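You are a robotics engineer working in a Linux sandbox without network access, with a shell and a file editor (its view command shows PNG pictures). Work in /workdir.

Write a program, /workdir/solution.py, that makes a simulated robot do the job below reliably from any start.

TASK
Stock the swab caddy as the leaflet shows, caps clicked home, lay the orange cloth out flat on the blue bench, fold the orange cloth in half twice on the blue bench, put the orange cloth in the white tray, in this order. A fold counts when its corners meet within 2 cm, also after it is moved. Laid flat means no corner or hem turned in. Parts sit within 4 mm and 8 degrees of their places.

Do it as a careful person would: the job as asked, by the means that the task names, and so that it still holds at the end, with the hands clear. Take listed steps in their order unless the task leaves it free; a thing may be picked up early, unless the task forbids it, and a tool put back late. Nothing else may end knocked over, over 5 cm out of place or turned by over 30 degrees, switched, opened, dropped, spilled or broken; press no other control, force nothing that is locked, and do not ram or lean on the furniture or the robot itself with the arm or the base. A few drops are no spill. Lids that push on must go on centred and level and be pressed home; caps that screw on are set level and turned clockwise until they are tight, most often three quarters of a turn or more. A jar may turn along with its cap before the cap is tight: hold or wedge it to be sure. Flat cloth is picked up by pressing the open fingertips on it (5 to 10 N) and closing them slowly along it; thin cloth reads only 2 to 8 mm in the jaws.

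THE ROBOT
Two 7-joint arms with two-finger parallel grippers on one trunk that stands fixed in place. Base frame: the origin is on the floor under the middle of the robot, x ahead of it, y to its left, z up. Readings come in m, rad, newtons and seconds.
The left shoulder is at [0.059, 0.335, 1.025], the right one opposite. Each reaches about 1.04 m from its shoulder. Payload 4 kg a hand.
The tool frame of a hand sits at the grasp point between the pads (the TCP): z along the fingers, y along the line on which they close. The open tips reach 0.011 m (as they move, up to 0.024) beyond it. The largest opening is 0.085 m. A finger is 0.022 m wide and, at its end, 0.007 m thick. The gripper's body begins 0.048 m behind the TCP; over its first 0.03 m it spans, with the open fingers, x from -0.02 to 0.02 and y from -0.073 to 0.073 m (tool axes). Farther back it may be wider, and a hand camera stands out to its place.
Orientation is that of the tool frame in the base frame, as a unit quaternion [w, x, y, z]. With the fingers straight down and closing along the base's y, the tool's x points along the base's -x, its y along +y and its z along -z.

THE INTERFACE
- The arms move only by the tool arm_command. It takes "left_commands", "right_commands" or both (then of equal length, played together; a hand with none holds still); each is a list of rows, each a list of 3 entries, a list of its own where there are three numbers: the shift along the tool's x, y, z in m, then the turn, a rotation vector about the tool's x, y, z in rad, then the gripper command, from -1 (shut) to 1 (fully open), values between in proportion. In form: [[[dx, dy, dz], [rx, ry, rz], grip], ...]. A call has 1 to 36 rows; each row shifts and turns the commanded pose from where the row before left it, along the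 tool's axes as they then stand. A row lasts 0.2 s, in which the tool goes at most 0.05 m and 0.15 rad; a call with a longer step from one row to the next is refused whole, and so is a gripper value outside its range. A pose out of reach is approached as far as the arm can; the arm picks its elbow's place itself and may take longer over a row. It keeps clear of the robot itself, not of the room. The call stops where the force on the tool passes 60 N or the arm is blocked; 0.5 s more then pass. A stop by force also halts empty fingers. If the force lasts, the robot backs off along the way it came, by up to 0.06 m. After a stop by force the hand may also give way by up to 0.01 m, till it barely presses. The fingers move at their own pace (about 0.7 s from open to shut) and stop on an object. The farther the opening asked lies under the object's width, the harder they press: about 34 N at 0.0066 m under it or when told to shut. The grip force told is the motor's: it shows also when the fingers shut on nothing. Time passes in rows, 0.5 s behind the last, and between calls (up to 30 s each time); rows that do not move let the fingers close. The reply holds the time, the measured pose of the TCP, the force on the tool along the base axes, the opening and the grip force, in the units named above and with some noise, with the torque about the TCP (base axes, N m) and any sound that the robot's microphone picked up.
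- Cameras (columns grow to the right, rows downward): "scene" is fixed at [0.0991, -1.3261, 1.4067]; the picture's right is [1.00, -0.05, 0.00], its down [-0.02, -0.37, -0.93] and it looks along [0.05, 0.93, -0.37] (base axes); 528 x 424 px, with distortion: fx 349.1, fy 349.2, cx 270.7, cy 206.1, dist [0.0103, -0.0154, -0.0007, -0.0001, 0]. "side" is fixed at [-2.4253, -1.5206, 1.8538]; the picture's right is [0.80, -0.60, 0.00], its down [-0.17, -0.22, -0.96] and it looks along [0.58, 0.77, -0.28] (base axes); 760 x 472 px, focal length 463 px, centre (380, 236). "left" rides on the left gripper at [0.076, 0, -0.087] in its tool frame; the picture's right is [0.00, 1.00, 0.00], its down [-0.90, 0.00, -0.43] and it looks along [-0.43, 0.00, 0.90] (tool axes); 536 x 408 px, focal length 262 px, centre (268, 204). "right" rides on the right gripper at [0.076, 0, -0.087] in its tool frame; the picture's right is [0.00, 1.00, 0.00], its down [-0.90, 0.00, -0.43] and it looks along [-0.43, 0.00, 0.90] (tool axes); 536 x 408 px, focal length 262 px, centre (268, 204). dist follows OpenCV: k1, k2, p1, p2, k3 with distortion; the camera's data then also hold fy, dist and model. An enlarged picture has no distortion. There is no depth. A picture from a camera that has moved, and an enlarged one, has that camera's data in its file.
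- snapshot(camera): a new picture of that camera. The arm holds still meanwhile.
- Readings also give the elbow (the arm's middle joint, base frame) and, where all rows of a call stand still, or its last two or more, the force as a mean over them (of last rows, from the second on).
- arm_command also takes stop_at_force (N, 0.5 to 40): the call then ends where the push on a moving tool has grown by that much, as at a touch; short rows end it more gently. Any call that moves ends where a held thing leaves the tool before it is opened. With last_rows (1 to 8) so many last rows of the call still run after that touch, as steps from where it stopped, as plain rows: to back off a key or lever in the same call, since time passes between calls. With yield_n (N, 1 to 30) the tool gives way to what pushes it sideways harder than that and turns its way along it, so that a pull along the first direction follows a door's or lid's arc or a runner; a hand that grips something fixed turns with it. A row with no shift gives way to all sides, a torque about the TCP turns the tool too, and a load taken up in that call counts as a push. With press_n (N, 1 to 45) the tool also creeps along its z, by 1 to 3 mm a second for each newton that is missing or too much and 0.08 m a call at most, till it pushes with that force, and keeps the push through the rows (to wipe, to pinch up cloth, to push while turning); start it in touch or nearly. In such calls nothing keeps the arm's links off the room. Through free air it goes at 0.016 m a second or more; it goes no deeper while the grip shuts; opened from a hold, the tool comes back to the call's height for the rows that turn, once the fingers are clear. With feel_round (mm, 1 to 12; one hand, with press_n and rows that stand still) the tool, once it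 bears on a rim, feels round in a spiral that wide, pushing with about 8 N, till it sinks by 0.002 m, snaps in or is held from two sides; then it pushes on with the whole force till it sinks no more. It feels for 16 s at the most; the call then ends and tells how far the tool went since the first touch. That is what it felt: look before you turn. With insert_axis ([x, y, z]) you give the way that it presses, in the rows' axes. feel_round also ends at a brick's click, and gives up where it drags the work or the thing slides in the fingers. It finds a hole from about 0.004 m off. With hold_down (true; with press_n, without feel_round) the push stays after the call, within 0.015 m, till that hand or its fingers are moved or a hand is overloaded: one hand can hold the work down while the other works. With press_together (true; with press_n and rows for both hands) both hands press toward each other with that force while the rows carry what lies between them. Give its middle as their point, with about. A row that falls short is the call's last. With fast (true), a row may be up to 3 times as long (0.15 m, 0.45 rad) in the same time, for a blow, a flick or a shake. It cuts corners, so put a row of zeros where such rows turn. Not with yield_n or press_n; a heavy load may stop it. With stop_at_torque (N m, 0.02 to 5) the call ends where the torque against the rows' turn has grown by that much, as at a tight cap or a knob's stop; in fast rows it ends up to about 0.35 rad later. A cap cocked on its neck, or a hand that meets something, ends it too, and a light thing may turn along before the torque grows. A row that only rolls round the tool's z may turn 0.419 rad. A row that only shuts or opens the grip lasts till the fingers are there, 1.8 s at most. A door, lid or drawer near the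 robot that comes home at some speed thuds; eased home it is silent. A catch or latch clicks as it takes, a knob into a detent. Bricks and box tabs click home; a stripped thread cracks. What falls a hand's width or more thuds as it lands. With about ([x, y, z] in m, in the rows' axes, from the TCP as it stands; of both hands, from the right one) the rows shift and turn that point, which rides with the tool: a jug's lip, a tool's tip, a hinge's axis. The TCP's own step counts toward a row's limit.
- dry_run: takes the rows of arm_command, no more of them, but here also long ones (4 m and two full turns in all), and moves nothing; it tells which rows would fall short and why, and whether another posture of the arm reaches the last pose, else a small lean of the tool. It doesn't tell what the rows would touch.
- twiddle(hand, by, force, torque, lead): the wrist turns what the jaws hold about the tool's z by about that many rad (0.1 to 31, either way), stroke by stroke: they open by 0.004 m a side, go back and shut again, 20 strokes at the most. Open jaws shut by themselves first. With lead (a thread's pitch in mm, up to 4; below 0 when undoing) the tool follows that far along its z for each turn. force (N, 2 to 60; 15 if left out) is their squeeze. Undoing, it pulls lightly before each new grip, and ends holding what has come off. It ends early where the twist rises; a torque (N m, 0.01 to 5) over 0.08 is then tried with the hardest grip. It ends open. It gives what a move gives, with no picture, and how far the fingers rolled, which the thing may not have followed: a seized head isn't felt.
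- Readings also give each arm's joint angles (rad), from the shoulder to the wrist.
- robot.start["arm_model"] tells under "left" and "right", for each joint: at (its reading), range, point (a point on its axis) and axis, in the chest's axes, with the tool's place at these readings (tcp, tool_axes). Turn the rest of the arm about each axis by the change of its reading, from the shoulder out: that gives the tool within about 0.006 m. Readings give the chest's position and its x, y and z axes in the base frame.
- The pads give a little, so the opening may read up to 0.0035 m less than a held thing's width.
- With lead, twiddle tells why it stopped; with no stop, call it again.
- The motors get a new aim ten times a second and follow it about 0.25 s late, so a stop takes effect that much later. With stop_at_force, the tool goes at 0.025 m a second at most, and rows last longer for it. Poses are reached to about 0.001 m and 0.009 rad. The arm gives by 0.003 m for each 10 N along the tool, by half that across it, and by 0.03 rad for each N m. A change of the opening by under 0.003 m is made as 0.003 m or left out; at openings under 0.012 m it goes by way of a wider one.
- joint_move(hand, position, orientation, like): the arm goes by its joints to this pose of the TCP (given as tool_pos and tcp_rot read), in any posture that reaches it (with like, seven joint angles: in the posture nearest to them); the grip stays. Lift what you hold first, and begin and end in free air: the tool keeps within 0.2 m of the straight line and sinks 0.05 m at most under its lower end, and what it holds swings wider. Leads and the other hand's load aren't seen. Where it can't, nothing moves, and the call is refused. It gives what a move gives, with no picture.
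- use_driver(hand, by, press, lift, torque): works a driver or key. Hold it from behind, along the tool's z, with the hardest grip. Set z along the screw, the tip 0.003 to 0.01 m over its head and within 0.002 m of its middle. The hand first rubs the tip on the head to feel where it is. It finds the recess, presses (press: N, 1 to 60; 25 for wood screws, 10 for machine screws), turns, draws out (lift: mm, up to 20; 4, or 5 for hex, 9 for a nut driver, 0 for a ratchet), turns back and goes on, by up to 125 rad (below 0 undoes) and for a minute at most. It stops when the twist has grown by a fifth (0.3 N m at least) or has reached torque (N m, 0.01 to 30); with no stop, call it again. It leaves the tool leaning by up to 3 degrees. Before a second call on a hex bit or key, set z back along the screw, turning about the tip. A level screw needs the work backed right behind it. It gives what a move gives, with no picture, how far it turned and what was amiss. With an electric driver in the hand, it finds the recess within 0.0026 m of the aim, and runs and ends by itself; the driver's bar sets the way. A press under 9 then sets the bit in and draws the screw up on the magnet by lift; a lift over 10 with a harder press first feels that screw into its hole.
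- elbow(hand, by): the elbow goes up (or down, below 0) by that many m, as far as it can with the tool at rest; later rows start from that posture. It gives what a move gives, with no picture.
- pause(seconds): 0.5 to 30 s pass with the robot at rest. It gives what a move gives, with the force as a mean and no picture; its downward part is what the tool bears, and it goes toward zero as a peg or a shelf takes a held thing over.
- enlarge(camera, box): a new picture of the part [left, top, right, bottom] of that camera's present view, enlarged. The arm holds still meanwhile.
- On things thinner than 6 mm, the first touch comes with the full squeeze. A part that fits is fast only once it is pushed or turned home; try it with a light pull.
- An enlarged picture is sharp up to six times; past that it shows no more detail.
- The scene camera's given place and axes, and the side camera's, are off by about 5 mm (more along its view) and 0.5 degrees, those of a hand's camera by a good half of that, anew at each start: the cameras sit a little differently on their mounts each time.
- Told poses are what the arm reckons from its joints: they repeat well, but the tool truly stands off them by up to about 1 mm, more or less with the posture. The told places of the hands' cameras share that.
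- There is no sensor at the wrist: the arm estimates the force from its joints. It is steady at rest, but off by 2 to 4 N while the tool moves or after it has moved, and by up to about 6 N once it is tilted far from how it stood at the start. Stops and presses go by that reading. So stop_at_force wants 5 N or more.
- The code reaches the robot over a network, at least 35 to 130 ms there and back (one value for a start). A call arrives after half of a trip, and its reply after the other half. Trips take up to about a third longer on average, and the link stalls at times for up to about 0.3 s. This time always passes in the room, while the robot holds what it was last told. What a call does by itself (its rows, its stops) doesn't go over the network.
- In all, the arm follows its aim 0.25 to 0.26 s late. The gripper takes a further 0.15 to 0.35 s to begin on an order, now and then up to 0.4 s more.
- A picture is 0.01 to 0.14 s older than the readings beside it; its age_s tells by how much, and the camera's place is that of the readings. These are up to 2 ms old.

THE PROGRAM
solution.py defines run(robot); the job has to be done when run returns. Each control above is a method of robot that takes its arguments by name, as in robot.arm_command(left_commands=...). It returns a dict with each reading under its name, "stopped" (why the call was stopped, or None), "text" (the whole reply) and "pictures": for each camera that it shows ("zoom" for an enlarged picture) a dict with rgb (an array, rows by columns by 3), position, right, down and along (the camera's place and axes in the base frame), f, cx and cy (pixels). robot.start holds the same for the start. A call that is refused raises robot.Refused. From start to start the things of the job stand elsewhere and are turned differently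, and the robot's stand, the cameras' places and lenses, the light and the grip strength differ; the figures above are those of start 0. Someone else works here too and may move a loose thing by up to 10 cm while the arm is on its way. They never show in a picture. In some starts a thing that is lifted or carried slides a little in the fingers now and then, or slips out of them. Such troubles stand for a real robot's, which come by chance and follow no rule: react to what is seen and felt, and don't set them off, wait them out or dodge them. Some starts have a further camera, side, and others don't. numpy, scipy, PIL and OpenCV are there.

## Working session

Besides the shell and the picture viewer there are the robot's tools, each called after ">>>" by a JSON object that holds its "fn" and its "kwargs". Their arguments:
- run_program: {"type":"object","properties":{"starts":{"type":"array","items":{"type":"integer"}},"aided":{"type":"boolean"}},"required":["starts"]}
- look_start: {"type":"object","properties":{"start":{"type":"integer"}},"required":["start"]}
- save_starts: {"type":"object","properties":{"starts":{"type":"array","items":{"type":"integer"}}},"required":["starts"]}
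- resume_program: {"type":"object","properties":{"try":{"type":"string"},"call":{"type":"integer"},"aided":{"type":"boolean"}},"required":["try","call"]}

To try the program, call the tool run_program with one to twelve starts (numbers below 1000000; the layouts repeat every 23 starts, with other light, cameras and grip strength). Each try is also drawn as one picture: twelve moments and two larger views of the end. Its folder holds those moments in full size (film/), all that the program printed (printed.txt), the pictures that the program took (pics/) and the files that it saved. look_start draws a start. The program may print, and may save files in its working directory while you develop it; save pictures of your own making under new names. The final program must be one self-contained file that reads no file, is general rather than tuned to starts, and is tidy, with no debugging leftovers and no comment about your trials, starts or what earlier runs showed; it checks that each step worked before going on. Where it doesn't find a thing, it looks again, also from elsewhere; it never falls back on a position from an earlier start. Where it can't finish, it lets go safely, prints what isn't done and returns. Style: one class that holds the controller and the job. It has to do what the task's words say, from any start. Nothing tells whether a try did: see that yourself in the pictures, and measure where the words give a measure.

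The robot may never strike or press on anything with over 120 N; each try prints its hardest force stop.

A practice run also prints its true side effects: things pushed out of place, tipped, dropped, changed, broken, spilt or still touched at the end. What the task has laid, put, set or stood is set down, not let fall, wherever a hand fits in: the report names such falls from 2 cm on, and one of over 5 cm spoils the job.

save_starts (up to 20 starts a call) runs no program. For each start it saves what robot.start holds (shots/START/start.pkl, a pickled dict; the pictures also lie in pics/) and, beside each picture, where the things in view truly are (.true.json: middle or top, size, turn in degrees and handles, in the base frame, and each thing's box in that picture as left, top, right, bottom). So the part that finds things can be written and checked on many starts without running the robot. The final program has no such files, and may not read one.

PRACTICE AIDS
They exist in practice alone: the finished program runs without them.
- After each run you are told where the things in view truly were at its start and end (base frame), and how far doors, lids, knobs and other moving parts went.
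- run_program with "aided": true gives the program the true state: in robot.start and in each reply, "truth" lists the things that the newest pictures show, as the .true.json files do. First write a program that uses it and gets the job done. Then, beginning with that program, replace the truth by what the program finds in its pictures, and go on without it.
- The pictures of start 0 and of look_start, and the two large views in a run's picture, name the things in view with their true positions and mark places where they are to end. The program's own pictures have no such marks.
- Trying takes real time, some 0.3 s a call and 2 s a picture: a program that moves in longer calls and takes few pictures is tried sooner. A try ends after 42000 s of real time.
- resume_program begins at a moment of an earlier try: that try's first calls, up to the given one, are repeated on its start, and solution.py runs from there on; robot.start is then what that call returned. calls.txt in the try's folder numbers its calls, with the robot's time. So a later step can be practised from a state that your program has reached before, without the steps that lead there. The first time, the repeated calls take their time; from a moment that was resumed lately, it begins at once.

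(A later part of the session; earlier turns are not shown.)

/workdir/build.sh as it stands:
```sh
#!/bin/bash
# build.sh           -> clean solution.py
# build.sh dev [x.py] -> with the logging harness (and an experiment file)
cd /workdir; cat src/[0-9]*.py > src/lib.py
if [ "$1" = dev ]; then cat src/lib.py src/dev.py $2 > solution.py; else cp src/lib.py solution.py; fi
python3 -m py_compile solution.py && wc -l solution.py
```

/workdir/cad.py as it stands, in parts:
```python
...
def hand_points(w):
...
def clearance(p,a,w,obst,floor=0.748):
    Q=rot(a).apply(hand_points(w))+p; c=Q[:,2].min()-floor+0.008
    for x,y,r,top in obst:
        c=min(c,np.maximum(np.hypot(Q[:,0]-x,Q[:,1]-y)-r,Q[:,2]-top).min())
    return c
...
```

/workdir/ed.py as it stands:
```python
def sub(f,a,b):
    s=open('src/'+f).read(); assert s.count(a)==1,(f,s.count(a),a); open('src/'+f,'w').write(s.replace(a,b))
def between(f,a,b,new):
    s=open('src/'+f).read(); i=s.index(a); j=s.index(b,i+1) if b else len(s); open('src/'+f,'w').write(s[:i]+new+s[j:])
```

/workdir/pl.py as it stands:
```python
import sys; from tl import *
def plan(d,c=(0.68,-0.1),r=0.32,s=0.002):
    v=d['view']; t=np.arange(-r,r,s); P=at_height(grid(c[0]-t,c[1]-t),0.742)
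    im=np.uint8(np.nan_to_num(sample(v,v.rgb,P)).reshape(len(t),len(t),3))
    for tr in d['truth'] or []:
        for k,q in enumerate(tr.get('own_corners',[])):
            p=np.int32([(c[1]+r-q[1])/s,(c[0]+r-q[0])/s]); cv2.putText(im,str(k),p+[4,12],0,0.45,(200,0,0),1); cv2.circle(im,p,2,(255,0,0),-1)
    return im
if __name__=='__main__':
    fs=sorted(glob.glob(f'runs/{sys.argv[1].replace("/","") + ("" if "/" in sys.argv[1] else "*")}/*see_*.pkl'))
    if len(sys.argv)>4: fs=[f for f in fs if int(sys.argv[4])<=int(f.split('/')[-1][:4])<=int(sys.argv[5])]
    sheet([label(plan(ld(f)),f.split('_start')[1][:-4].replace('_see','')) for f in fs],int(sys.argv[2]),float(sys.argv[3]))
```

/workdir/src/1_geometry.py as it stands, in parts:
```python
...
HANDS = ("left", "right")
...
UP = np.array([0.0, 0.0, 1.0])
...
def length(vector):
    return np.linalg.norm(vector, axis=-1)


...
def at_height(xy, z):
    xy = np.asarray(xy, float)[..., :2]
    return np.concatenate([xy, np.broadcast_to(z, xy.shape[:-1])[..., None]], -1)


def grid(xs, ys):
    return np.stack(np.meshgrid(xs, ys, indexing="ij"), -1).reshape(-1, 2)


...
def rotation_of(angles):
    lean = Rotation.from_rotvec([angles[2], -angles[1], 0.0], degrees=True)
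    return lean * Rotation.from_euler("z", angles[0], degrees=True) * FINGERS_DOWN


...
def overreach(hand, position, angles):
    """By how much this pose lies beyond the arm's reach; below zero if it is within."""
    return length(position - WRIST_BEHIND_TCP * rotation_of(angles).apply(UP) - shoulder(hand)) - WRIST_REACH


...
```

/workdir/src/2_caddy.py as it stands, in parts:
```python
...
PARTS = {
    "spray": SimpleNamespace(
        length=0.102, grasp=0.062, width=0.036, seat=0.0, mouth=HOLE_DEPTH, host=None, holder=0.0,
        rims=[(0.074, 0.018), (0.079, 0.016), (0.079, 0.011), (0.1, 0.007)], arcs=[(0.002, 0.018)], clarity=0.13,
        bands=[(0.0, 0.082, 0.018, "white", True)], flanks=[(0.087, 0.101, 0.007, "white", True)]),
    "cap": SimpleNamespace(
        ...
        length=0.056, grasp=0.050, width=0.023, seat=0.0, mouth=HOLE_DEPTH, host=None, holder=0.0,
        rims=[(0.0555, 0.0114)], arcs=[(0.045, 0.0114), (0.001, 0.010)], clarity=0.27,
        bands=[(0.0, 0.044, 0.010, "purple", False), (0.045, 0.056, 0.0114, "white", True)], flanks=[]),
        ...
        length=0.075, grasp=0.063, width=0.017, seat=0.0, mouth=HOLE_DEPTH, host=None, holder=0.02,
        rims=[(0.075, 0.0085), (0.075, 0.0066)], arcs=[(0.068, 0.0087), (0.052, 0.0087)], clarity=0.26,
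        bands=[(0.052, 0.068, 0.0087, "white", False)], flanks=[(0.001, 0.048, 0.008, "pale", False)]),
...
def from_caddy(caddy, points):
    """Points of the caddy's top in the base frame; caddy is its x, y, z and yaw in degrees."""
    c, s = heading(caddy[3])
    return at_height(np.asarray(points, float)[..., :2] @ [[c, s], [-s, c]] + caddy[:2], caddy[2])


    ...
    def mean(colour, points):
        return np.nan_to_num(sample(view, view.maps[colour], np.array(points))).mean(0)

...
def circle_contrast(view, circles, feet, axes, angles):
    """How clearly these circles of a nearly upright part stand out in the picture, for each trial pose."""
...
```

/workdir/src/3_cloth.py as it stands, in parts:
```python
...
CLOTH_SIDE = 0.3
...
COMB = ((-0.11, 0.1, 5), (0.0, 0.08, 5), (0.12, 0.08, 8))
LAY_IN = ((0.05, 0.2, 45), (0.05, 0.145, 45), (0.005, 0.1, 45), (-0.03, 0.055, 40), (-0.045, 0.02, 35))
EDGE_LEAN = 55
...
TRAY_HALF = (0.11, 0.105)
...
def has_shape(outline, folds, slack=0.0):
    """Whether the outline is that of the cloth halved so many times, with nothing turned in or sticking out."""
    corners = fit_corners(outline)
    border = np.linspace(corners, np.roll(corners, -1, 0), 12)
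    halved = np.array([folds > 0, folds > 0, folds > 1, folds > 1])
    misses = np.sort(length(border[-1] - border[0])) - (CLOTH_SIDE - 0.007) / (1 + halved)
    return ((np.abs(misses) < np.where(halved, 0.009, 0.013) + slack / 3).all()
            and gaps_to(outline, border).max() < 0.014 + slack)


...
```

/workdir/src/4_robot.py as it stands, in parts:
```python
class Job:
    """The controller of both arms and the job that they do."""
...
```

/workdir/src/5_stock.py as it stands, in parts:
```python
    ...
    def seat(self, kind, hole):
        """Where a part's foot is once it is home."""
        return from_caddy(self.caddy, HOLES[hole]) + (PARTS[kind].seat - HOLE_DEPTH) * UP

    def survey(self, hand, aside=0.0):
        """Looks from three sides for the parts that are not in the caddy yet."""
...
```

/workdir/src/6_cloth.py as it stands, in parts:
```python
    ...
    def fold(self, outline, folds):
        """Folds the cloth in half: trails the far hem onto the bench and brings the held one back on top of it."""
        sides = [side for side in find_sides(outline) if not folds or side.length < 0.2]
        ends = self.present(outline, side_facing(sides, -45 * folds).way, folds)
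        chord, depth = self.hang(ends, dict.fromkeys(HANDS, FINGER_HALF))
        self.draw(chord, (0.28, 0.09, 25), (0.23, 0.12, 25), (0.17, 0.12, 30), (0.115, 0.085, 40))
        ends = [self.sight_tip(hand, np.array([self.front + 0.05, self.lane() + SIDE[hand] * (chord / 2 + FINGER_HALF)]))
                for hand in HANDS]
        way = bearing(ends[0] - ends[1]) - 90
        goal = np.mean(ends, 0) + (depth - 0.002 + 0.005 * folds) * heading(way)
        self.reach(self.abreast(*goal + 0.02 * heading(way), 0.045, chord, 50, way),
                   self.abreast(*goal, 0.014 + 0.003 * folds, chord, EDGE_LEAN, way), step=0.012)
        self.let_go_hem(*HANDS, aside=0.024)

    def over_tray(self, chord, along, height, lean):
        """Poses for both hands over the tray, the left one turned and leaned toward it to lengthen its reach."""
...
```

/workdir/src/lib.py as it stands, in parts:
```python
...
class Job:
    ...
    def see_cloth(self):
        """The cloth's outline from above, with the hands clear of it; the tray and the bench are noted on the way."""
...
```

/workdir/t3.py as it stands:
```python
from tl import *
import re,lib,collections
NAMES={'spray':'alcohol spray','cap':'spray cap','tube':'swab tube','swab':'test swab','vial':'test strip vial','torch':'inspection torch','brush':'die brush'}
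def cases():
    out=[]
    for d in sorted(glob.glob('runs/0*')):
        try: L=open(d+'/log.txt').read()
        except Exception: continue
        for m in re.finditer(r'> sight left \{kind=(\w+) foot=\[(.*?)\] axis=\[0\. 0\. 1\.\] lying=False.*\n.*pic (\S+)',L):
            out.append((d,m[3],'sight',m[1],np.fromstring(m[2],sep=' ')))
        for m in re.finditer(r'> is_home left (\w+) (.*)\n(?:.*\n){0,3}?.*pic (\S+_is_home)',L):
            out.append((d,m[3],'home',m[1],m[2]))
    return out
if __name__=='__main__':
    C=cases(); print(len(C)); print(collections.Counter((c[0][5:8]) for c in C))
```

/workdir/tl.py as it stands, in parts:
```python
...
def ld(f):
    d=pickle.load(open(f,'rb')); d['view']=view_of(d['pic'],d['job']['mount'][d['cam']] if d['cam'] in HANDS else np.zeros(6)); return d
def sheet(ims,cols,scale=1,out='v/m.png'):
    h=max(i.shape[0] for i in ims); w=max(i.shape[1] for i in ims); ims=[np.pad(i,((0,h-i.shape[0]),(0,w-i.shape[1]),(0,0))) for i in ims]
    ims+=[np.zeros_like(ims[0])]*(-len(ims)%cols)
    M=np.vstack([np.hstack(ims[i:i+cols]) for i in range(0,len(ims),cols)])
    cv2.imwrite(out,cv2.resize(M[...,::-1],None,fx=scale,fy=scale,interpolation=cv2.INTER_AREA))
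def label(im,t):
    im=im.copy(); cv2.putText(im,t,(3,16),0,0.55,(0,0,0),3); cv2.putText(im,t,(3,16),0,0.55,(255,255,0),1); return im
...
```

```bash
cd /workdir && cat > t5.py <<'E'
from t3 import *
np.set_printoptions(precision=2,suppress=True,linewidth=200)
class R: start={}
def margin(view,rims,foot,span):
    feet=foot+at_height(grid(*[np.arange(-span,span+1e-6,0.0007)]*2),0.0)
    s=circle_contrast(view,rims,feet,UP[None],np.arange(0,360,10)); return s.max()-np.median(s),feet[s.argmax()]
A,B,Cc,Dd=(0.074, 0.018), (0.079, 0.016), (0.079, 0.011), (0.1, 0.007)
V={'now':[A,B,Cc,Dd],'A':[A],'AAC':[A,A,Cc],'ACD':[A,Cc,Dd],'AACD':[A,A,Cc,Dd],'AAABCD':[A,A,A,B,Cc,Dd],'AAACD':[A,A,A,Cc,Dd],'AC':[A,Cc]}
res=collections.defaultdict(list)
for d,g,what,kind,x in cases():
    if kind!='spray' or d[5:8] in('022','024'): continue
    D=ld(f'{d}/{g}.pkl'); job=Job(R); vars(job).update(D['job']); v=D['view']
    foot=x if what=='sight' else job.seat(kind,x.strip())
    tr=[np.array(t['centre']) for t in D['truth'] or [] if t['name']==NAMES[kind] and t.get('tilt',0)<15]
    err=min([length(c-foot-PARTS[kind].length/2*UP) for c in tr],default=1); base=v.rgb.copy()
    if what=='sight' and D['state']['left_tool_pos'][2]<0.85: what='near'
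    for n,rims in V.items():
        row=[]; v.rgb=base; ref=margin(v,V['now'],foot,0.004)[1]
        for gain in (0.7,1.0,1.25,1.6):
            v.rgb=np.uint8(np.clip(base*gain,0,255)); m,f=margin(v,rims,foot,0.008 if what!='home' else 0.005)
            row+=[m,1000*min([length((c-f)[:2]) for c in tr],default=1),1000*length(f-ref)]
        res[n,what,err<0.007].append(row)
for k in sorted(res):
    T=np.array(res[k]); print(k,len(T),'min',T[:,0::3].min(0) if k[2] else T[:,0::3].max(0),*(['err',T[:,1::3].max(0),'vs now',T[:,2::3].mean(0),T[:,2::3].max(0)] if k[2] else []))
E
python3 t5.py
```

```text
('A', 'home', np.False_) 2 min [0.09 0.09 0.1  0.1 ]
('A', 'home', np.True_) 12 min [0.42 0.41 0.45 0.47] err [1.4  1.4  1.74 1.4 ] vs now [0.56 0.56 0.57 0.56] [1.08 1.08 1.08 1.08]
('A', 'near', np.True_) 24 min [0.15 0.15 0.16 0.14] err [7.42 7.42 8.22 7.91] vs now [0.99 0.99 2.37 2.14] [6.53 6.53 8.23 7.56]
('A', 'sight', np.True_) 29 min [0.39 0.39 0.29 0.18] err [1.66 1.66 1.66 6.93] vs now [0.45 0.45 0.46 2.01] [1.03 1.03 1.03 6.89]
('AAABCD', 'home', np.False_) 2 min [0.16 0.16 0.16 0.16]
('AAABCD', 'home', np.True_) 12 min [0.23 0.23 0.23 0.19] err [1.74 1.74 1.74 1.74] vs now [0.57 0.57 0.57 0.52] [1.08 1.08 1.08 1.04]
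('AAABCD', 'near', np.True_) 24 min [0.18 0.18 0.13 0.07] err [ 1.7   1.7   1.7  11.46] vs now [0.47 0.47 0.49 2.03] [ 0.71  0.71  1.03 11.6 ]
('AAABCD', 'sight', np.True_) 29 min [0.22 0.22 0.13 0.1 ] err [1.66 1.66 1.66 8.85] vs now [0.45 0.45 0.42 2.13] [1.03 1.03 1.03 8.65]
('AAACD', 'home', np.False_) 2 min [0.17 0.17 0.17 0.17]
('AAACD', 'home', np.True_) 12 min [0.3  0.3  0.31 0.27] err [1.74 1.74 1.4  1.4 ] vs now [0.57 0.57 0.57 0.56] [1.08 1.08 1.08 1.08]
('AAACD', 'near', np.True_) 24 min [0.16 0.16 0.13 0.07] err [ 1.34  1.34  1.62 11.46] vs now [0.49 0.49 0.51 1.72] [ 0.71  0.71  1.03 11.64]
('AAACD', 'sight', np.True_) 29 min [0.25 0.25 0.16 0.11] err [1.66 1.66 1.66 6.93] vs now [0.49 0.49 0.51 2.01] [1.03 1.03 1.03 6.89]
('AAC', 'home', np.False_) 2 min [0.15 0.15 0.15 0.15]
('AAC', 'home', np.True_) 12 min [0.34 0.33 0.34 0.31] err [1.74 1.74 1.74 1.4 ] vs now [0.57 0.57 0.57 0.56] [1.08 1.08 1.08 1.08]
('AAC', 'near', np.True_) 24 min [0.14 0.14 0.1  0.07] err [1.7  1.7  1.7  8.41] vs now [0.42 0.42 0.49 1.73] [0.71 0.71 1.03 8.15]
('AAC', 'sight', np.True_) 29 min [0.29 0.29 0.18 0.12] err [1.66 1.66 1.66 9.31] vs now [0.55 0.54 0.52 2.11] [1.03 1.03 1.03 8.85]
('AACD', 'home', np.False_) 2 min [0.19 0.19 0.2  0.19]
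('AACD', 'home', np.True_) 12 min [0.27 0.27 0.25 0.22] err [1.74 1.74 1.4  1.4 ] vs now [0.57 0.57 0.57 0.56] [1.08 1.08 1.08 1.08]
('AACD', 'near', np.True_) 24 min [0.17 0.16 0.12 0.08] err [ 1.34  1.34  1.62 11.46] vs now [0.49 0.49 0.53 1.72] [ 0.71  0.71  1.03 11.64]
('AACD', 'sight', np.True_) 29 min [0.2  0.2  0.12 0.09] err [1.66 1.66 1.66 9.31] vs now [0.53 0.53 0.51 2.11] [1.03 1.03 1.03 8.85]
('AC', 'home', np.False_) 2 min [0.18 0.19 0.19 0.19]
('AC', 'home', np.True_) 12 min [0.29 0.29 0.27 0.22] err [1.74 1.74 1.74 1.4 ] vs now [0.57 0.57 0.57 0.56] [1.08 1.08 1.08 1.08]
('AC', 'near', np.True_) 24 min [0.14 0.14 0.11 0.07] err [ 1.7   1.7   7.72 10.41] vs now [0.42 0.42 1.36 6.2 ] [0.71 0.71 8.6  9.27]
('AC', 'sight', np.True_) 29 min [0.21 0.21 0.12 0.1 ] err [1.66 1.66 1.66 9.98] vs now [0.57 0.57 0.53 2.8 ] [1.03 1.03 1.03 9.8 ]
('ACD', 'home', np.False_) 2 min [0.23 0.23 0.24 0.23]
('ACD', 'home', np.True_) 12 min [0.19 0.19 0.17 0.14] err [1.74 1.74 1.4  1.4 ] vs now [0.57 0.57 0.57 0.56] [1.08 1.08 1.08 1.08]
('ACD', 'near', np.True_) 24 min [0.17 0.17 0.1  0.08] err [ 1.72  1.72  1.72 11.88] vs now [0.5  0.5  0.5  2.76] [ 0.71  0.71  1.03 11.64]
('ACD', 'sight', np.True_) 29 min [0.12 0.13 0.07 0.07] err [ 1.66  1.66  1.66 12.26] vs now [0.57 0.57 0.53 2.97] [ 1.03  1.03  1.03 11.45]
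('now', 'home', np.False_) 2 min [0.2 0.2 0.2 0.2]
('now', 'home', np.True_) 12 min [0.11 0.1  0.1  0.07] err [1.74 1.74 1.74 2.26] vs now [0.48 0.48 0.54 0.73] [0.57 0.57 1.17 1.17]
('now', 'near', np.True_) 24 min [0.19 0.19 0.11 0.08] err [ 1.7   1.72  1.7  11.88] vs now [0.48 0.49 0.47 3.05] [ 0.71  0.71  1.03 11.64]
('now', 'sight', np.True_) 29 min [0.09 0.09 0.07 0.06] err [1.66 1.66 8.85 8.85] vs now [0.47 0.48 1.77 2.85] [1.03 1.03 8.65 8.65]
```

```bash
cd /workdir && python3 - <<'E'
from tl import *
res=pickle.load(open('v/res4.pkl','rb'))
ims=[]
for r in res:
    if r[4]>=0.007 and ((r[3]=='tube') or (r[2]=='home' and r[3]=='cap')):
        ims.append(label(ld(f'{r[0]}/{r[1]}.pkl')['view'].rgb,f'{r[0][5:]} {r[1]} {r[3]} rim{r[9]:.2f} col{r[11]:.2f}'))
T=sorted([r for r in res if r[4]<0.007 and r[3]=='tube'],key=lambda r:r[13])[:1]
for r in T: ims.append(label(ld(f'{r[0]}/{r[1]}.pkl')['view'].rgb,f'TRUE {r[0][5:]} {r[1]} rim{r[9]:.2f} col{r[11]:.2f}'))
sheet(ims,4,0.7)
E
```

```text
(no output)
```

View /workdir/v/m.png

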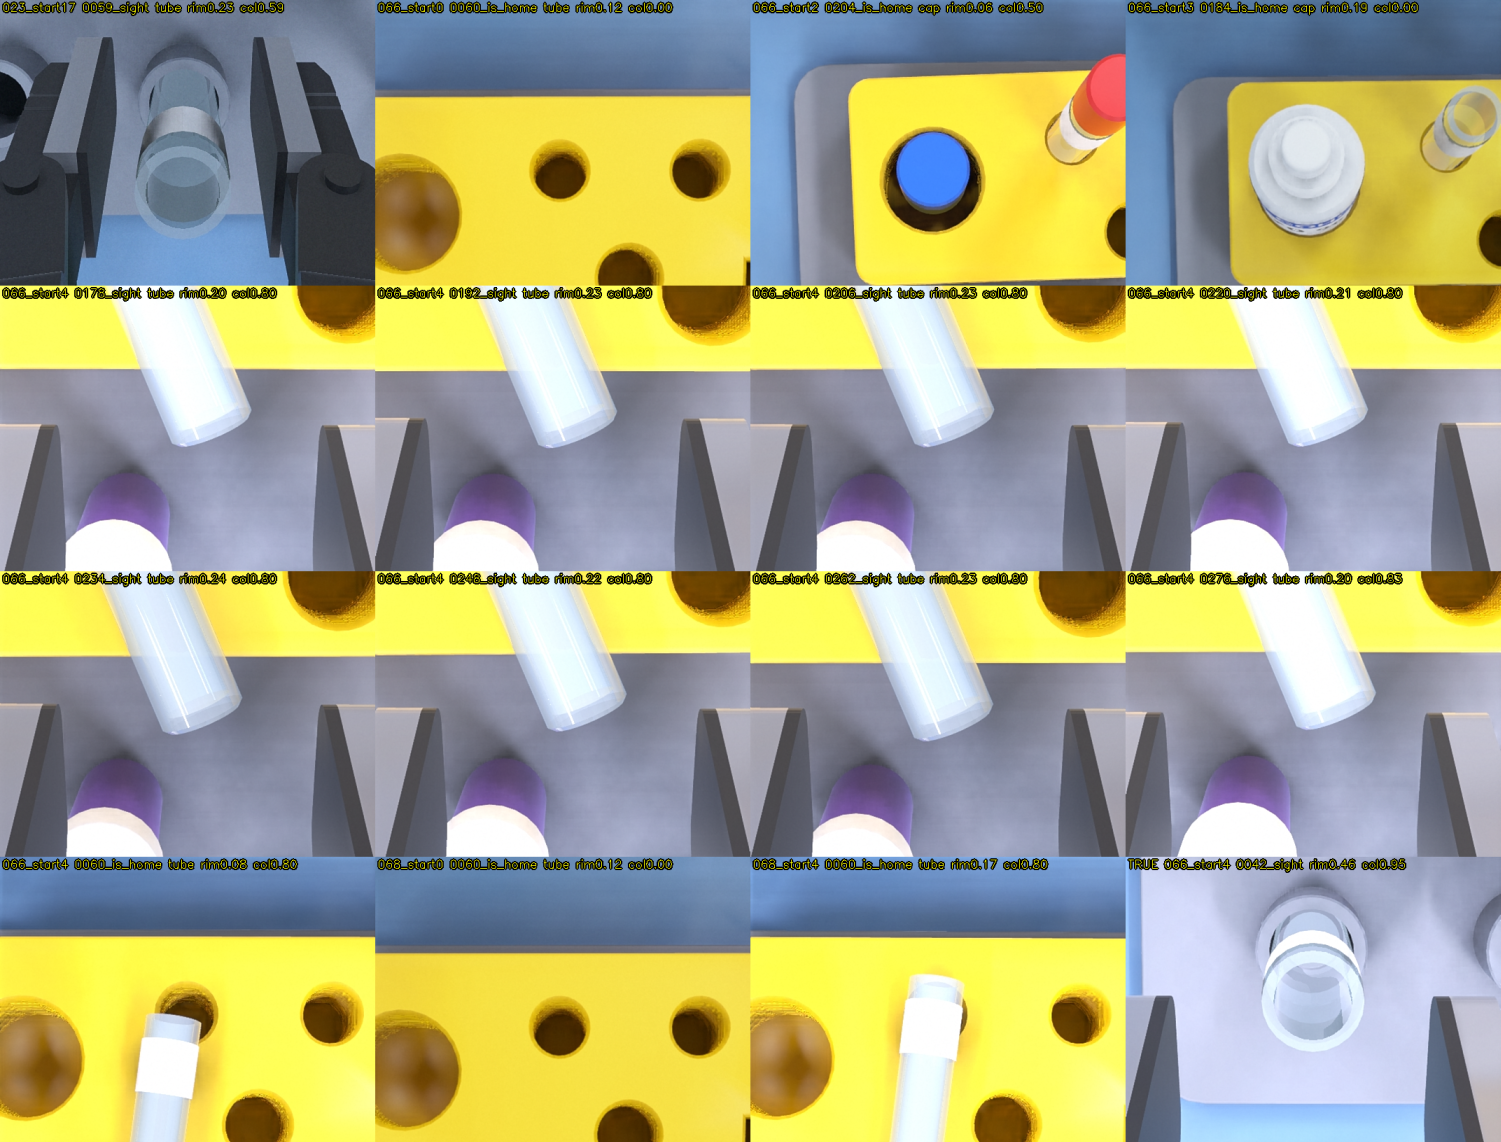

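```bash
cd /workdir && python3 - <<'E'
from ed import *
sub('2_caddy.py','rims=[(0.074, 0.018), (0.079, 0.016), (0.079, 0.011), (0.1, 0.007)], arcs=[(0.002, 0.018)], clarity=0.13,','rims=3 * [(0.074, 0.018)] + [(0.079, 0.011), (0.1, 0.007)], arcs=[(0.002, 0.018)], clarity=0.09,')
sub('2_caddy.py','arcs=[(0.068, 0.0087), (0.052, 0.0087)], clarity=0.26','arcs=[(0.068, 0.0087), (0.052, 0.0087)], clarity=0.21')
sub('2_caddy.py','arcs=[(0.045, 0.0114), (0.001, 0.010)], clarity=0.27','arcs=[(0.045, 0.0114), (0.001, 0.010)], clarity=0.23')
E
./build.sh; sed -n 479,497p runs/068_start3/log.txt | cut -c1-200; sed -n 530,547p runs/068_start3/log.txt | cut -c1-200; python3 - <<'E'
from tl import *
ims=[]
fs=sorted(glob.glob('runs/068_start3/*.pkl'))[-8:]+sorted(glob.glob('runs/068_start0/*survey.pkl'))[3:7]
for f in fs: ims.append(label(ld(f)['view'].rgb,f[5:]))
sheet(ims,4,0.75)
E
```

```text
1640 solution.py
      > inspect left {kind=swab foot=[0.6652 0.2763 0.7566] axis=[-0.7786 -0.6276  0.    ] lying=True score=0.9166}
        #200 t290.1 l [0.5788, 0.2513, 0.9119] F[0.0, -0.4, -0.7] op 0.0851  
        > sight left {kind=swab foot=[0.6652 0.2763 0.7566] axis=[-0.7786 -0.6276  0.    ] lying=True score=0.9166}
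          #202 pic 0202_sight
          = find_part (swab, True) {kind=swab foot=[0.6649 0.2764 0.7566] axis=[-0.774  -0.6332  0.    ] lying=True score=0.9332}
        < sight True
      < inspect True
    < locate {kind=swab foot=[0.6649 0.2764 0.7566] axis=[-0.774  -0.6332  0.    ] lying=True score=0.9166}
    > plan_transfer left {kind=swab foot=[0.6649 0.2764 0.7566] axis=[-0.774  -0.6332  0.    ] lying=True score=0.9166} [0.8243 0.3044 0.7726] <(28, 4)>
    < plan_transfer None
    > make_room left {kind=swab foot=[0.6649 0.2764 0.7566] axis=[-0.774  -0.6332  0.    ] lying=True score=0.9166}
      > draw_clear left {kind=swab foot=[0.6649 0.2764 0.7566] axis=[-0.774  -0.6332  0.    ] lying=True score=0.9166}
        #203 t294.6 l [0.6121, 0.2333, 0.8303] F[0.3, -0.2, 1.3] op 0.0000  
        #204 t297.3 l [0.6124, 0.2331, 0.7892] F[-0.8, 0.3, 0.4] op 0.0000 stop_at_force=6 STOP stopped in row 10 (left hand): the force on the tool changed by as muc 
        #205 t300.4 l [0.565, 0.1954, 0.7891] F[-0.7, 1.3, 0.2] op 0.0000  
        #206 t301.8 l [0.5655, 0.195, 0.8036] F[0.8, 1.4, -0.3] op 0.0000  
        #207 t303.1 l [0.5654, 0.1958, 0.9203] F[0.2, 1.3, -0.9] op 0.0000  
      < draw_clear None
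    < make_room None
      > inspect left {kind=swab foot=[0.6664 0.2764 0.7566] axis=[-0.7848 -0.6198  0.    ] lying=True score=0.9159}
        #217 t316.9 l [0.5804, 0.2537, 0.9149] F[0.9, 1.2, 0.2] op 0.0851  
        > sight left {kind=swab foot=[0.6664 0.2764 0.7566] axis=[-0.7848 -0.6198  0.    ] lying=True score=0.9159}
          #219 pic 0219_sight
          = find_part (swab, True) {kind=swab foot=[0.5708 0.2853 0.7566] axis=[ 0.6437 -0.7653  0.    ] lying=True score=0.7454}
        < sight True
      < inspect True
    < locate {kind=swab foot=[0.5708 0.2853 0.7566] axis=[ 0.6437 -0.7653  0.    ] lying=True score=0.9159}
    > plan_transfer left {kind=swab foot=[0.5708 0.2853 0.7566] axis=[ 0.6437 -0.7653  0.    ] lying=True score=0.9159} [0.8241 0.3044 0.7726] <(28, 4)>
    < plan_transfer None
    > make_room left {kind=swab foot=[0.5708 0.2853 0.7566] axis=[ 0.6437 -0.7653  0.    ] lying=True score=0.9159}
      > draw_clear left {kind=swab foot=[0.5708 0.2853 0.7566] axis=[ 0.6437 -0.7653  0.    ] lying=True score=0.9159}
        #220 t321.2 l [0.6145, 0.2331, 0.8298] F[0.3, 0.8, 1.2] op 0.0000  
        #221 t324.0 l [0.6144, 0.2334, 0.7893] F[1.3, 1.5, 1.0] op 0.0000 stop_at_force=6 STOP stopped in row 10 (left hand): the force on the tool changed by as muc 
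        #222 t326.3 l [0.6324, 0.2486, 0.7887] F[1.3, 0.2, -1.2] op 0.0000  
        #223 t327.9 l [0.633, 0.2486, 0.8042] F[-0.1, 1.7, -1.4] op 0.0000  
        #224 t329.9 l [0.6331, 0.2477, 0.9185] F[0.0, 0.8, -0.4] op 0.0000  
      < draw_clear None
```

View /workdir/v/m.png

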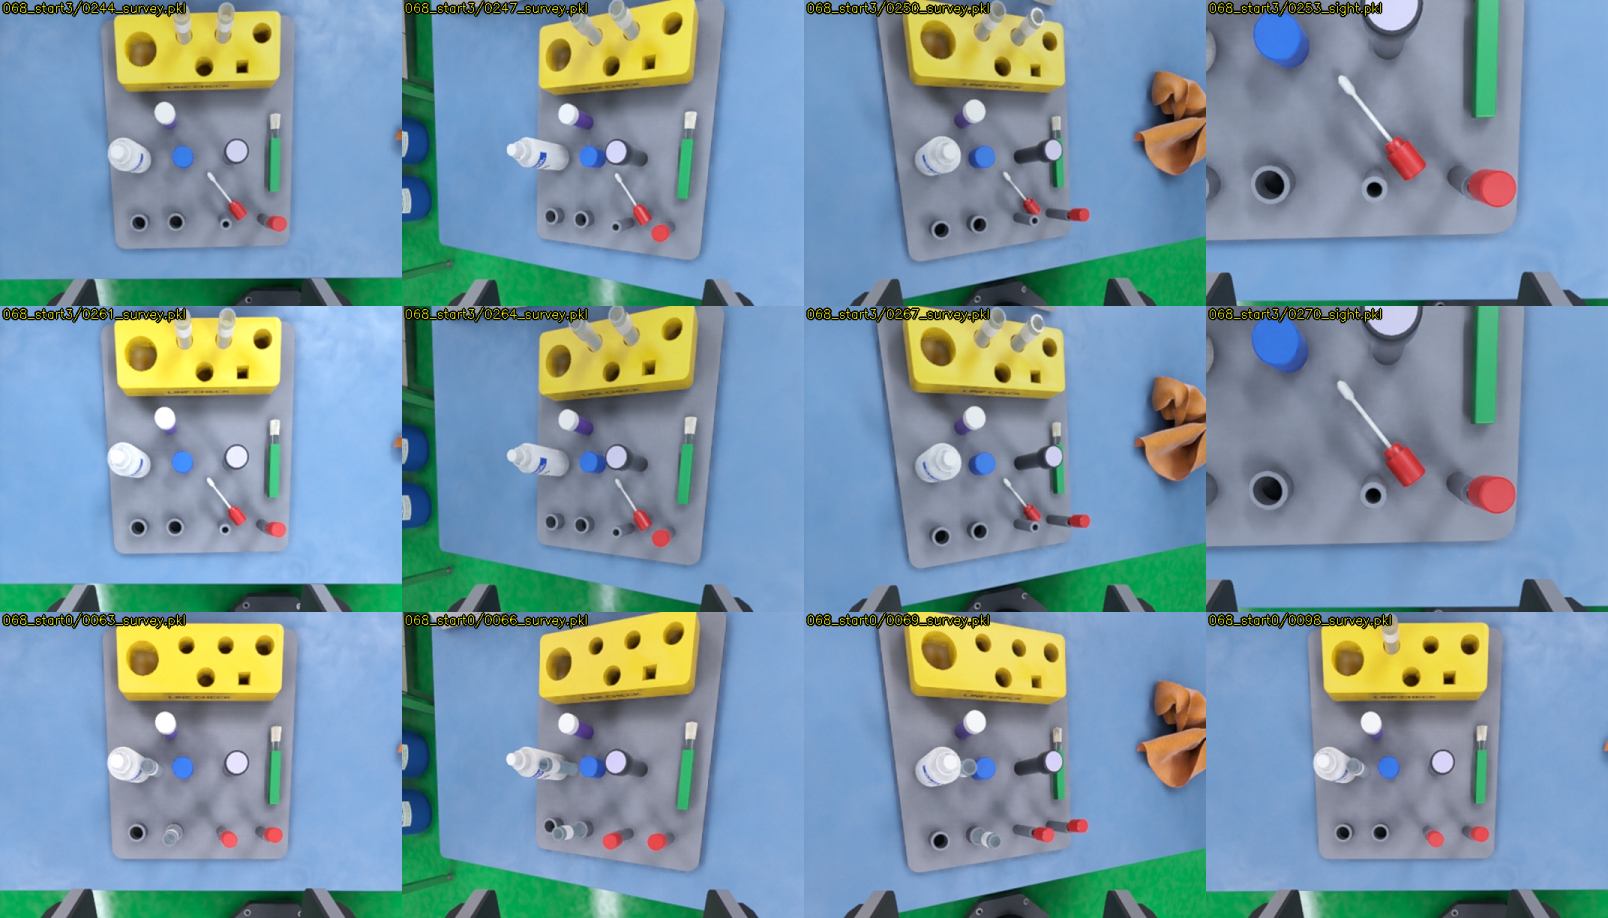

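```bash
cd /workdir && python3 fs.py 068; python3 fs.py 066
```

```text
068_start12  0 depth 16.4 held x,z [615  97] [613  99] sight [-2  1] [-2  1] low moved [-2 -1] [-8 -2] top-low [-2  0  2] [0 1 2]
068_start12  1 depth 15.3 held x,z [617  93] [614  98] sight [-3 -2] low moved [-1  0] [-1  0] top-low [ 5 -9  2] [-2 -4  5]
068_start18  0 depth 16.1 held x,z [615  99] [617  97] sight [-1  0] [ 4 -4] low moved [-6  2] [0 1] top-low [-2  0  3] [-1  0  1]
068_start18  1 depth 12.0 held x,z [616  97] [617  97] sight [0 0] low moved [0 0] [0 0] top-low [-5  4  2] [-2  3  6]
068_start22  0 depth 17.1 held x,z [611  99] [614  97] sight [-3 -3] [-3 -9] low moved [-4  0] [-1  0] top-low [-5 -1  9] [-5 -1  1]
068_start22  1 depth 16.4 held x,z [614  96] [614  97] sight [-2 -5] low moved [-1 -1] [ 0 -1] top-low [-2  4  3] [ 0  2 12]
068_start5   0 depth 18.0 held x,z [614  99] [616  99] sight [-5  2] [0 0] low moved [-1  0] [-5  0] top-low [-9 -5  2] [ 0 -2  2]
068_start5   1 depth 17.8 held x,z [618  95] [619  95] sight [ 1 -2] low moved [-2 -1] [-2 -1] top-low [ 1 -3  2] [ 6 -8  6]
068_start7   0 depth 23.6 held x,z [616 102] [618 101] sight [-5  1] [ 2 -1] low moved [-5  0] [1 0] top-low [2 4 6] [-5  4  1]
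068_start7   1 depth 21.9 held x,z [616 103] [619  99] sight [-9 -1] low moved [0 0] [ 0 -1] top-low [-9  4  7] [-10   8   2]
068_start9   0 depth 14.0 held x,z [616  94] [614  99] sight [3 2] [-5  1] low moved [-3 -1] [-3 -1] top-low [0 4 2] [-10   5   3]
068_start9   1 depth 12.9 held x,z [618  96] [616 100] sight [-3 -3] low moved [-2  0] [-2  0] top-low [ 0 -7  1] [-4 -1  5]
066_start12  0 depth 18.4 held x,z [613 100] [613  99] sight [-2 -1] [-1  0] low moved [-1  0] [-4  0] top-low [-9 -3  2] [-2 -2  2]
066_start12  1 depth 15.2 held x,z [616  94] [614  98] sight [-2 -2] low moved [0 0] [0 0] top-low [ 0 -2  1] [-4  0  6]
066_start18  0 depth 15.5 held x,z [615  99] [617  97] sight [-1 -1] [ 5 -3] low moved [-7  0] [0 0] top-low [-2  1  3] [-2  2  1]
066_start18  1 depth 17.0 held x,z [615  97] [614 100] sight [-4 -2] low moved [-6  1] [-5  1] top-low [-2  1  2] [-5  5  6]
066_start22  0 depth 18.6 held x,z [612  99] [614  97] sight [-4 -3] [-3 -8] low moved [-3  1] [-2  0] top-low [-2 -3 11] [ 0 -1  2]
066_start22  1 depth 18.7 held x,z [609 102] [609 101] sight [-3 -4] low moved [-4  0] [-4  0] top-low [-2  3 12] [-4  2  2]
066_start5   0 depth 19.1 held x,z [615  97] [616  97] sight [-5  2] [0 0] low moved [-1  0] [-2  0] top-low [-3 -2  2] [ 2 -1  1]
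066_start5   1 depth 19.1 held x,z [622  86] [612 101] sight [-2  0] low moved [-1  0] [-1  0] top-low [ 3 -2  0] [-11   0  16]
066_start7   0 depth 22.8 held x,z [617 102] [619  99] sight [-4  3] [1 1] low moved [-5  0] [ 4 -1] top-low [0 2 1] [-6  4  1]
066_start7   1 depth 22.5 held x,z [615 103] [617 100] sight [-5 -2] low moved [0 0] [0 0] top-low [-1 -3  4] [-6  3  2]
066_start9   0 depth 14.7 held x,z [613  98] [615  98] sight [ 1 -2] [ 0 -3] low moved [-7  0] [-3  0] top-low [-1 -3  2] [ 1 -3  1]
066_start9   1 depth 14.0 held x,z [615  98] [616  98] sight [ 0 -1] low moved [-1 -1] [-1  0] top-low [-2 -2  1] [ 2 -3  6]
```

```bash
cd /workdir && python3 - <<'E'
from pl import *
fs=[f for s in (5,7,9,12,18,22) for f in sorted(glob.glob(f'runs/068_start{s}/*see_cloth.pkl'))]
ims=[]
for s in (5,7,9,12,18,22):
    for f in sorted(glob.glob(f'runs/068_start{s}/*see_cloth.pkl'))[9:10]:
        d=ld(f); ims.append(label(plan(d,(0.645,0.0),0.12,0.0006),f[9:]))
sheet(ims,3,1)
E
```

```text
(no output)
```

View /workdir/v/m.png

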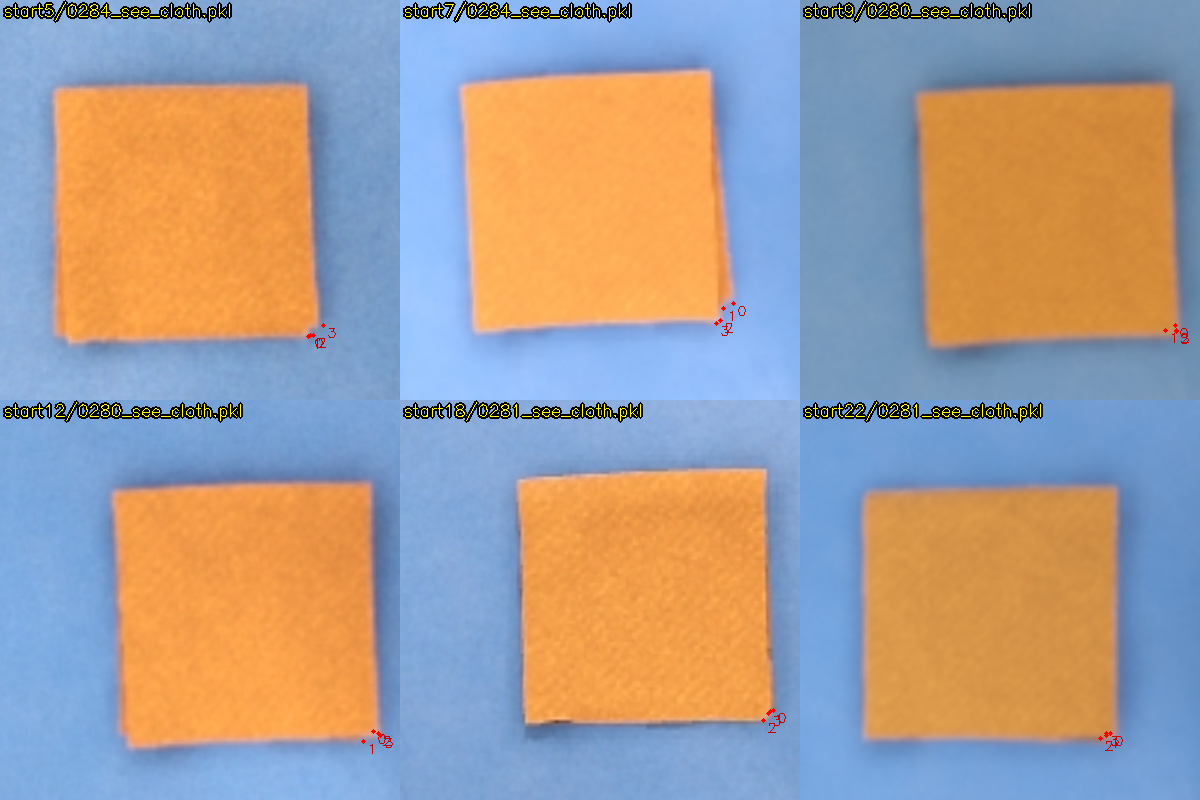

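```bash
cd /workdir && grep -hE "NOTE Setback" runs/0[4-6]*/log.txt | sed 's/^ *//' | sort | uniq -c; grep -lE "Setback the cloth (slipped|has moved)" runs/0[4-6]*/log.txt | tr '\n' ' '; echo; grep -hE "STOP" runs/0*/log.txt | grep -v stop_at_force | sed -E 's/.*STOP//; s/row [0-9]+//' | cut -c1-70 | sort | uniq -c | sort -rn | head; grep -lE "STOP.*(left the|leaves|no longer|lost|slip)" runs/0*/log.txt | tr '\n' ' '; ls runs | wc -l
```

```text
      8 NOTE Setback a hand did not get to its place
      1 NOTE Setback the cloth did not come to the bench's edge
      4 NOTE Setback the cloth has moved
     15 NOTE Setback the cloth slipped
      7 NOTE Setback the cloth was not gripped
      1 NOTE Setback the cloth's corner is not where it should be
      9 NOTE Setback the corner cannot be reached
      2 NOTE Setback the corner does not jut over the edge
      5 NOTE Setback the corner was not pinched
      6 NOTE Setback the hem was not gripped
runs/054_start12/log.txt runs/054_start2/log.txt runs/059_start1/log.txt runs/062_start12/log.txt runs/062_start22/log.txt runs/062_start5/log.txt runs/064_start5/log.txt 
      8  stopped in  (left hand): it sank and bears again, or is held from 
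      6  stopped in  (right hand): the held thing left the tool; the comma 
      6  stopped in  (left hand): the held thing left the tool; the comman 
      4  stopped in  (right hand): the held thing left the tool; the comm 
      3  stopped in  (left hand): the arm was blocked; the commanded pose  
      3  stopped (right hand): the held thing left the tool; the commanded pos
      2  stopped in  (left hand): the arm was blocked; the commanded pose 
      2  stopped in  (left hand): the arm was blocked (arm near the other   Q[
      1  stopped in  (right hand): the held thing left the tool; the comma HEA
      1  stopped in  (right hand): the arm was blocked; the commanded pose 
runs/023_start17/log.txt runs/023_start18/log.txt runs/038_start0/log.txt runs/040_start0/log.txt runs/054_start12/log.txt runs/054_start2/log.txt runs/062_start12/log.txt runs/062_start22/log.txt runs/062_start5/log.txt runs/064_start5/log.txt runs/065_start18/log.txt runs/065_start7/log.txt runs/066_start3/log.txt 139
```

```bash
cd /workdir && python3 - <<'E'
from ed import *
sub('3_cloth.py','LAY_IN = ((0.05, 0.2, 45), (0.05, 0.145, 45), (0.005, 0.1, 45), (-0.03, 0.055, 40), (-0.045, 0.02, 35))','LAY_IN = ((0.05, 0.2, 45), (0.07, 0.15, 45), (0.027, 0.1, 45), (-0.008, 0.055, 40), (-0.024, 0.02, 35))')
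sub('3_cloth.py','''    misses = np.sort(length(border[-1] - border[0])) - (CLOTH_SIDE - 0.007) / (1 + halved)
    return ((np.abs(misses) < np.where(halved, 0.009, 0.013) + slack / 3).all()''','''    misses = np.sort(length(border[-1] - border[0])) - (CLOTH_SIDE - 0.002) / (1 + halved)
    return ((np.abs(misses) < np.where(halved, 0.012, 0.017) + slack / 3).all()''')
sub('6_cloth.py','(depth - 0.002 + 0.005 * folds)','(depth + 0.005 * folds)')
E
./build.sh; cat > t6.py <<'E'
from tl import *
import json
class R: start={}
job=Job(R); job.bench=0.74
seen=set()
for f in sorted(glob.glob('shots/*/pics/*scene.true.json')+glob.glob('shots/*/pics/*side.true.json')+glob.glob('shots/*/pics/*right.true.json'),key=lambda f:int(f.split('/')[1])):
    s=int(f.split('/')[1])%23
    if s in seen: continue
    T=json.load(open(f)); T=T if isinstance(T,list) else T.get('things',T)
    t=[t for t in T if t['name']=='cloth tray']
    if not t: continue
    seen.add(s); t=t[0]; job.tray=np.array([*t['centre'][:2],0.765,(t['yaw']+90)%180])
    rim=grid(*[np.linspace(-1,1,41)]*2); rim=np.array([np.r_[x,y,0.003,z] for x,y,z in from_caddy(job.tray,rim[np.abs(rim).max(1)==1]*TRAY_HALF)])
    out=[]
    for p in LAY_IN:
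        P=job.over_tray(0.123,*p); pos,a=P['left']; pts={h:rotation_of(P[h][1]).apply(hand_points(0.004))+P[h][0] for h in HANDS}
        out.append('%2.0f/%3.0f/%2.0f'%(length(a[1:]),1000*min(clearance(q,rim) for q in pts.values()),1000*length(pts['left'][:,None]-pts['right']).min()))
    print(s,job.tray[[0,1,3]]*[1000,1000,1],*out,'over %.0f'%(1000*max(overreach('left',*job.over_tray(0.123,*p)['left']) for p in LAY_IN)))
E
python3 t6.py
```

```text
1640 solution.py
1 [ 743. -400.   25.] 65/157/88 67/104/88 62/ 63/87 57/ 29/84 55/  2/83 over -8
2 [ 707. -367.   27.] 56/168/83 56/118/83 56/ 68/83 50/ 31/79 44/ 11/73 over -10
3 [ 700. -371.  175.] 56/168/77 56/118/77 56/ 68/77 50/ 31/74 44/ 11/69 over -13
4 [ 777. -335.    3.] 58/168/84 62/113/85 56/ 68/83 50/ 31/79 44/ 11/73 over -6
5 [ 718. -308.   20.] 56/168/83 56/118/83 56/ 68/83 50/ 31/79 44/ 11/73 over -61
7 [ 764. -300.  141.] 58/168/55 62/113/59 56/ 68/53 50/ 28/50 44/ 13/47 over -6
9 [ 728. -435.  179.] 72/147/87 114/ 34/89 62/ 63/85 54/ 31/80 52/  5/77 over 59
12 [ 697. -402.   24.] 58/168/85 58/118/85 56/ 68/83 50/ 31/79 47/  8/77 over -7
15 [ 760. -388.  166.] 74/144/77 114/ 13/88 64/ 60/72 52/ 31/66 50/  7/65 over 66
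18 [ 660. -360.  163.] 56/168/65 56/118/65 56/ 68/65 50/ 31/61 44/ 11/57 over -34
20 [ 687. -416.   11.] 56/168/83 58/118/84 56/ 68/83 50/ 31/79 44/ 11/73 over -10
22 [ 714. -301.   23.] 56/168/83 56/118/83 56/ 68/83 50/ 31/79 44/ 11/73 over -67
```

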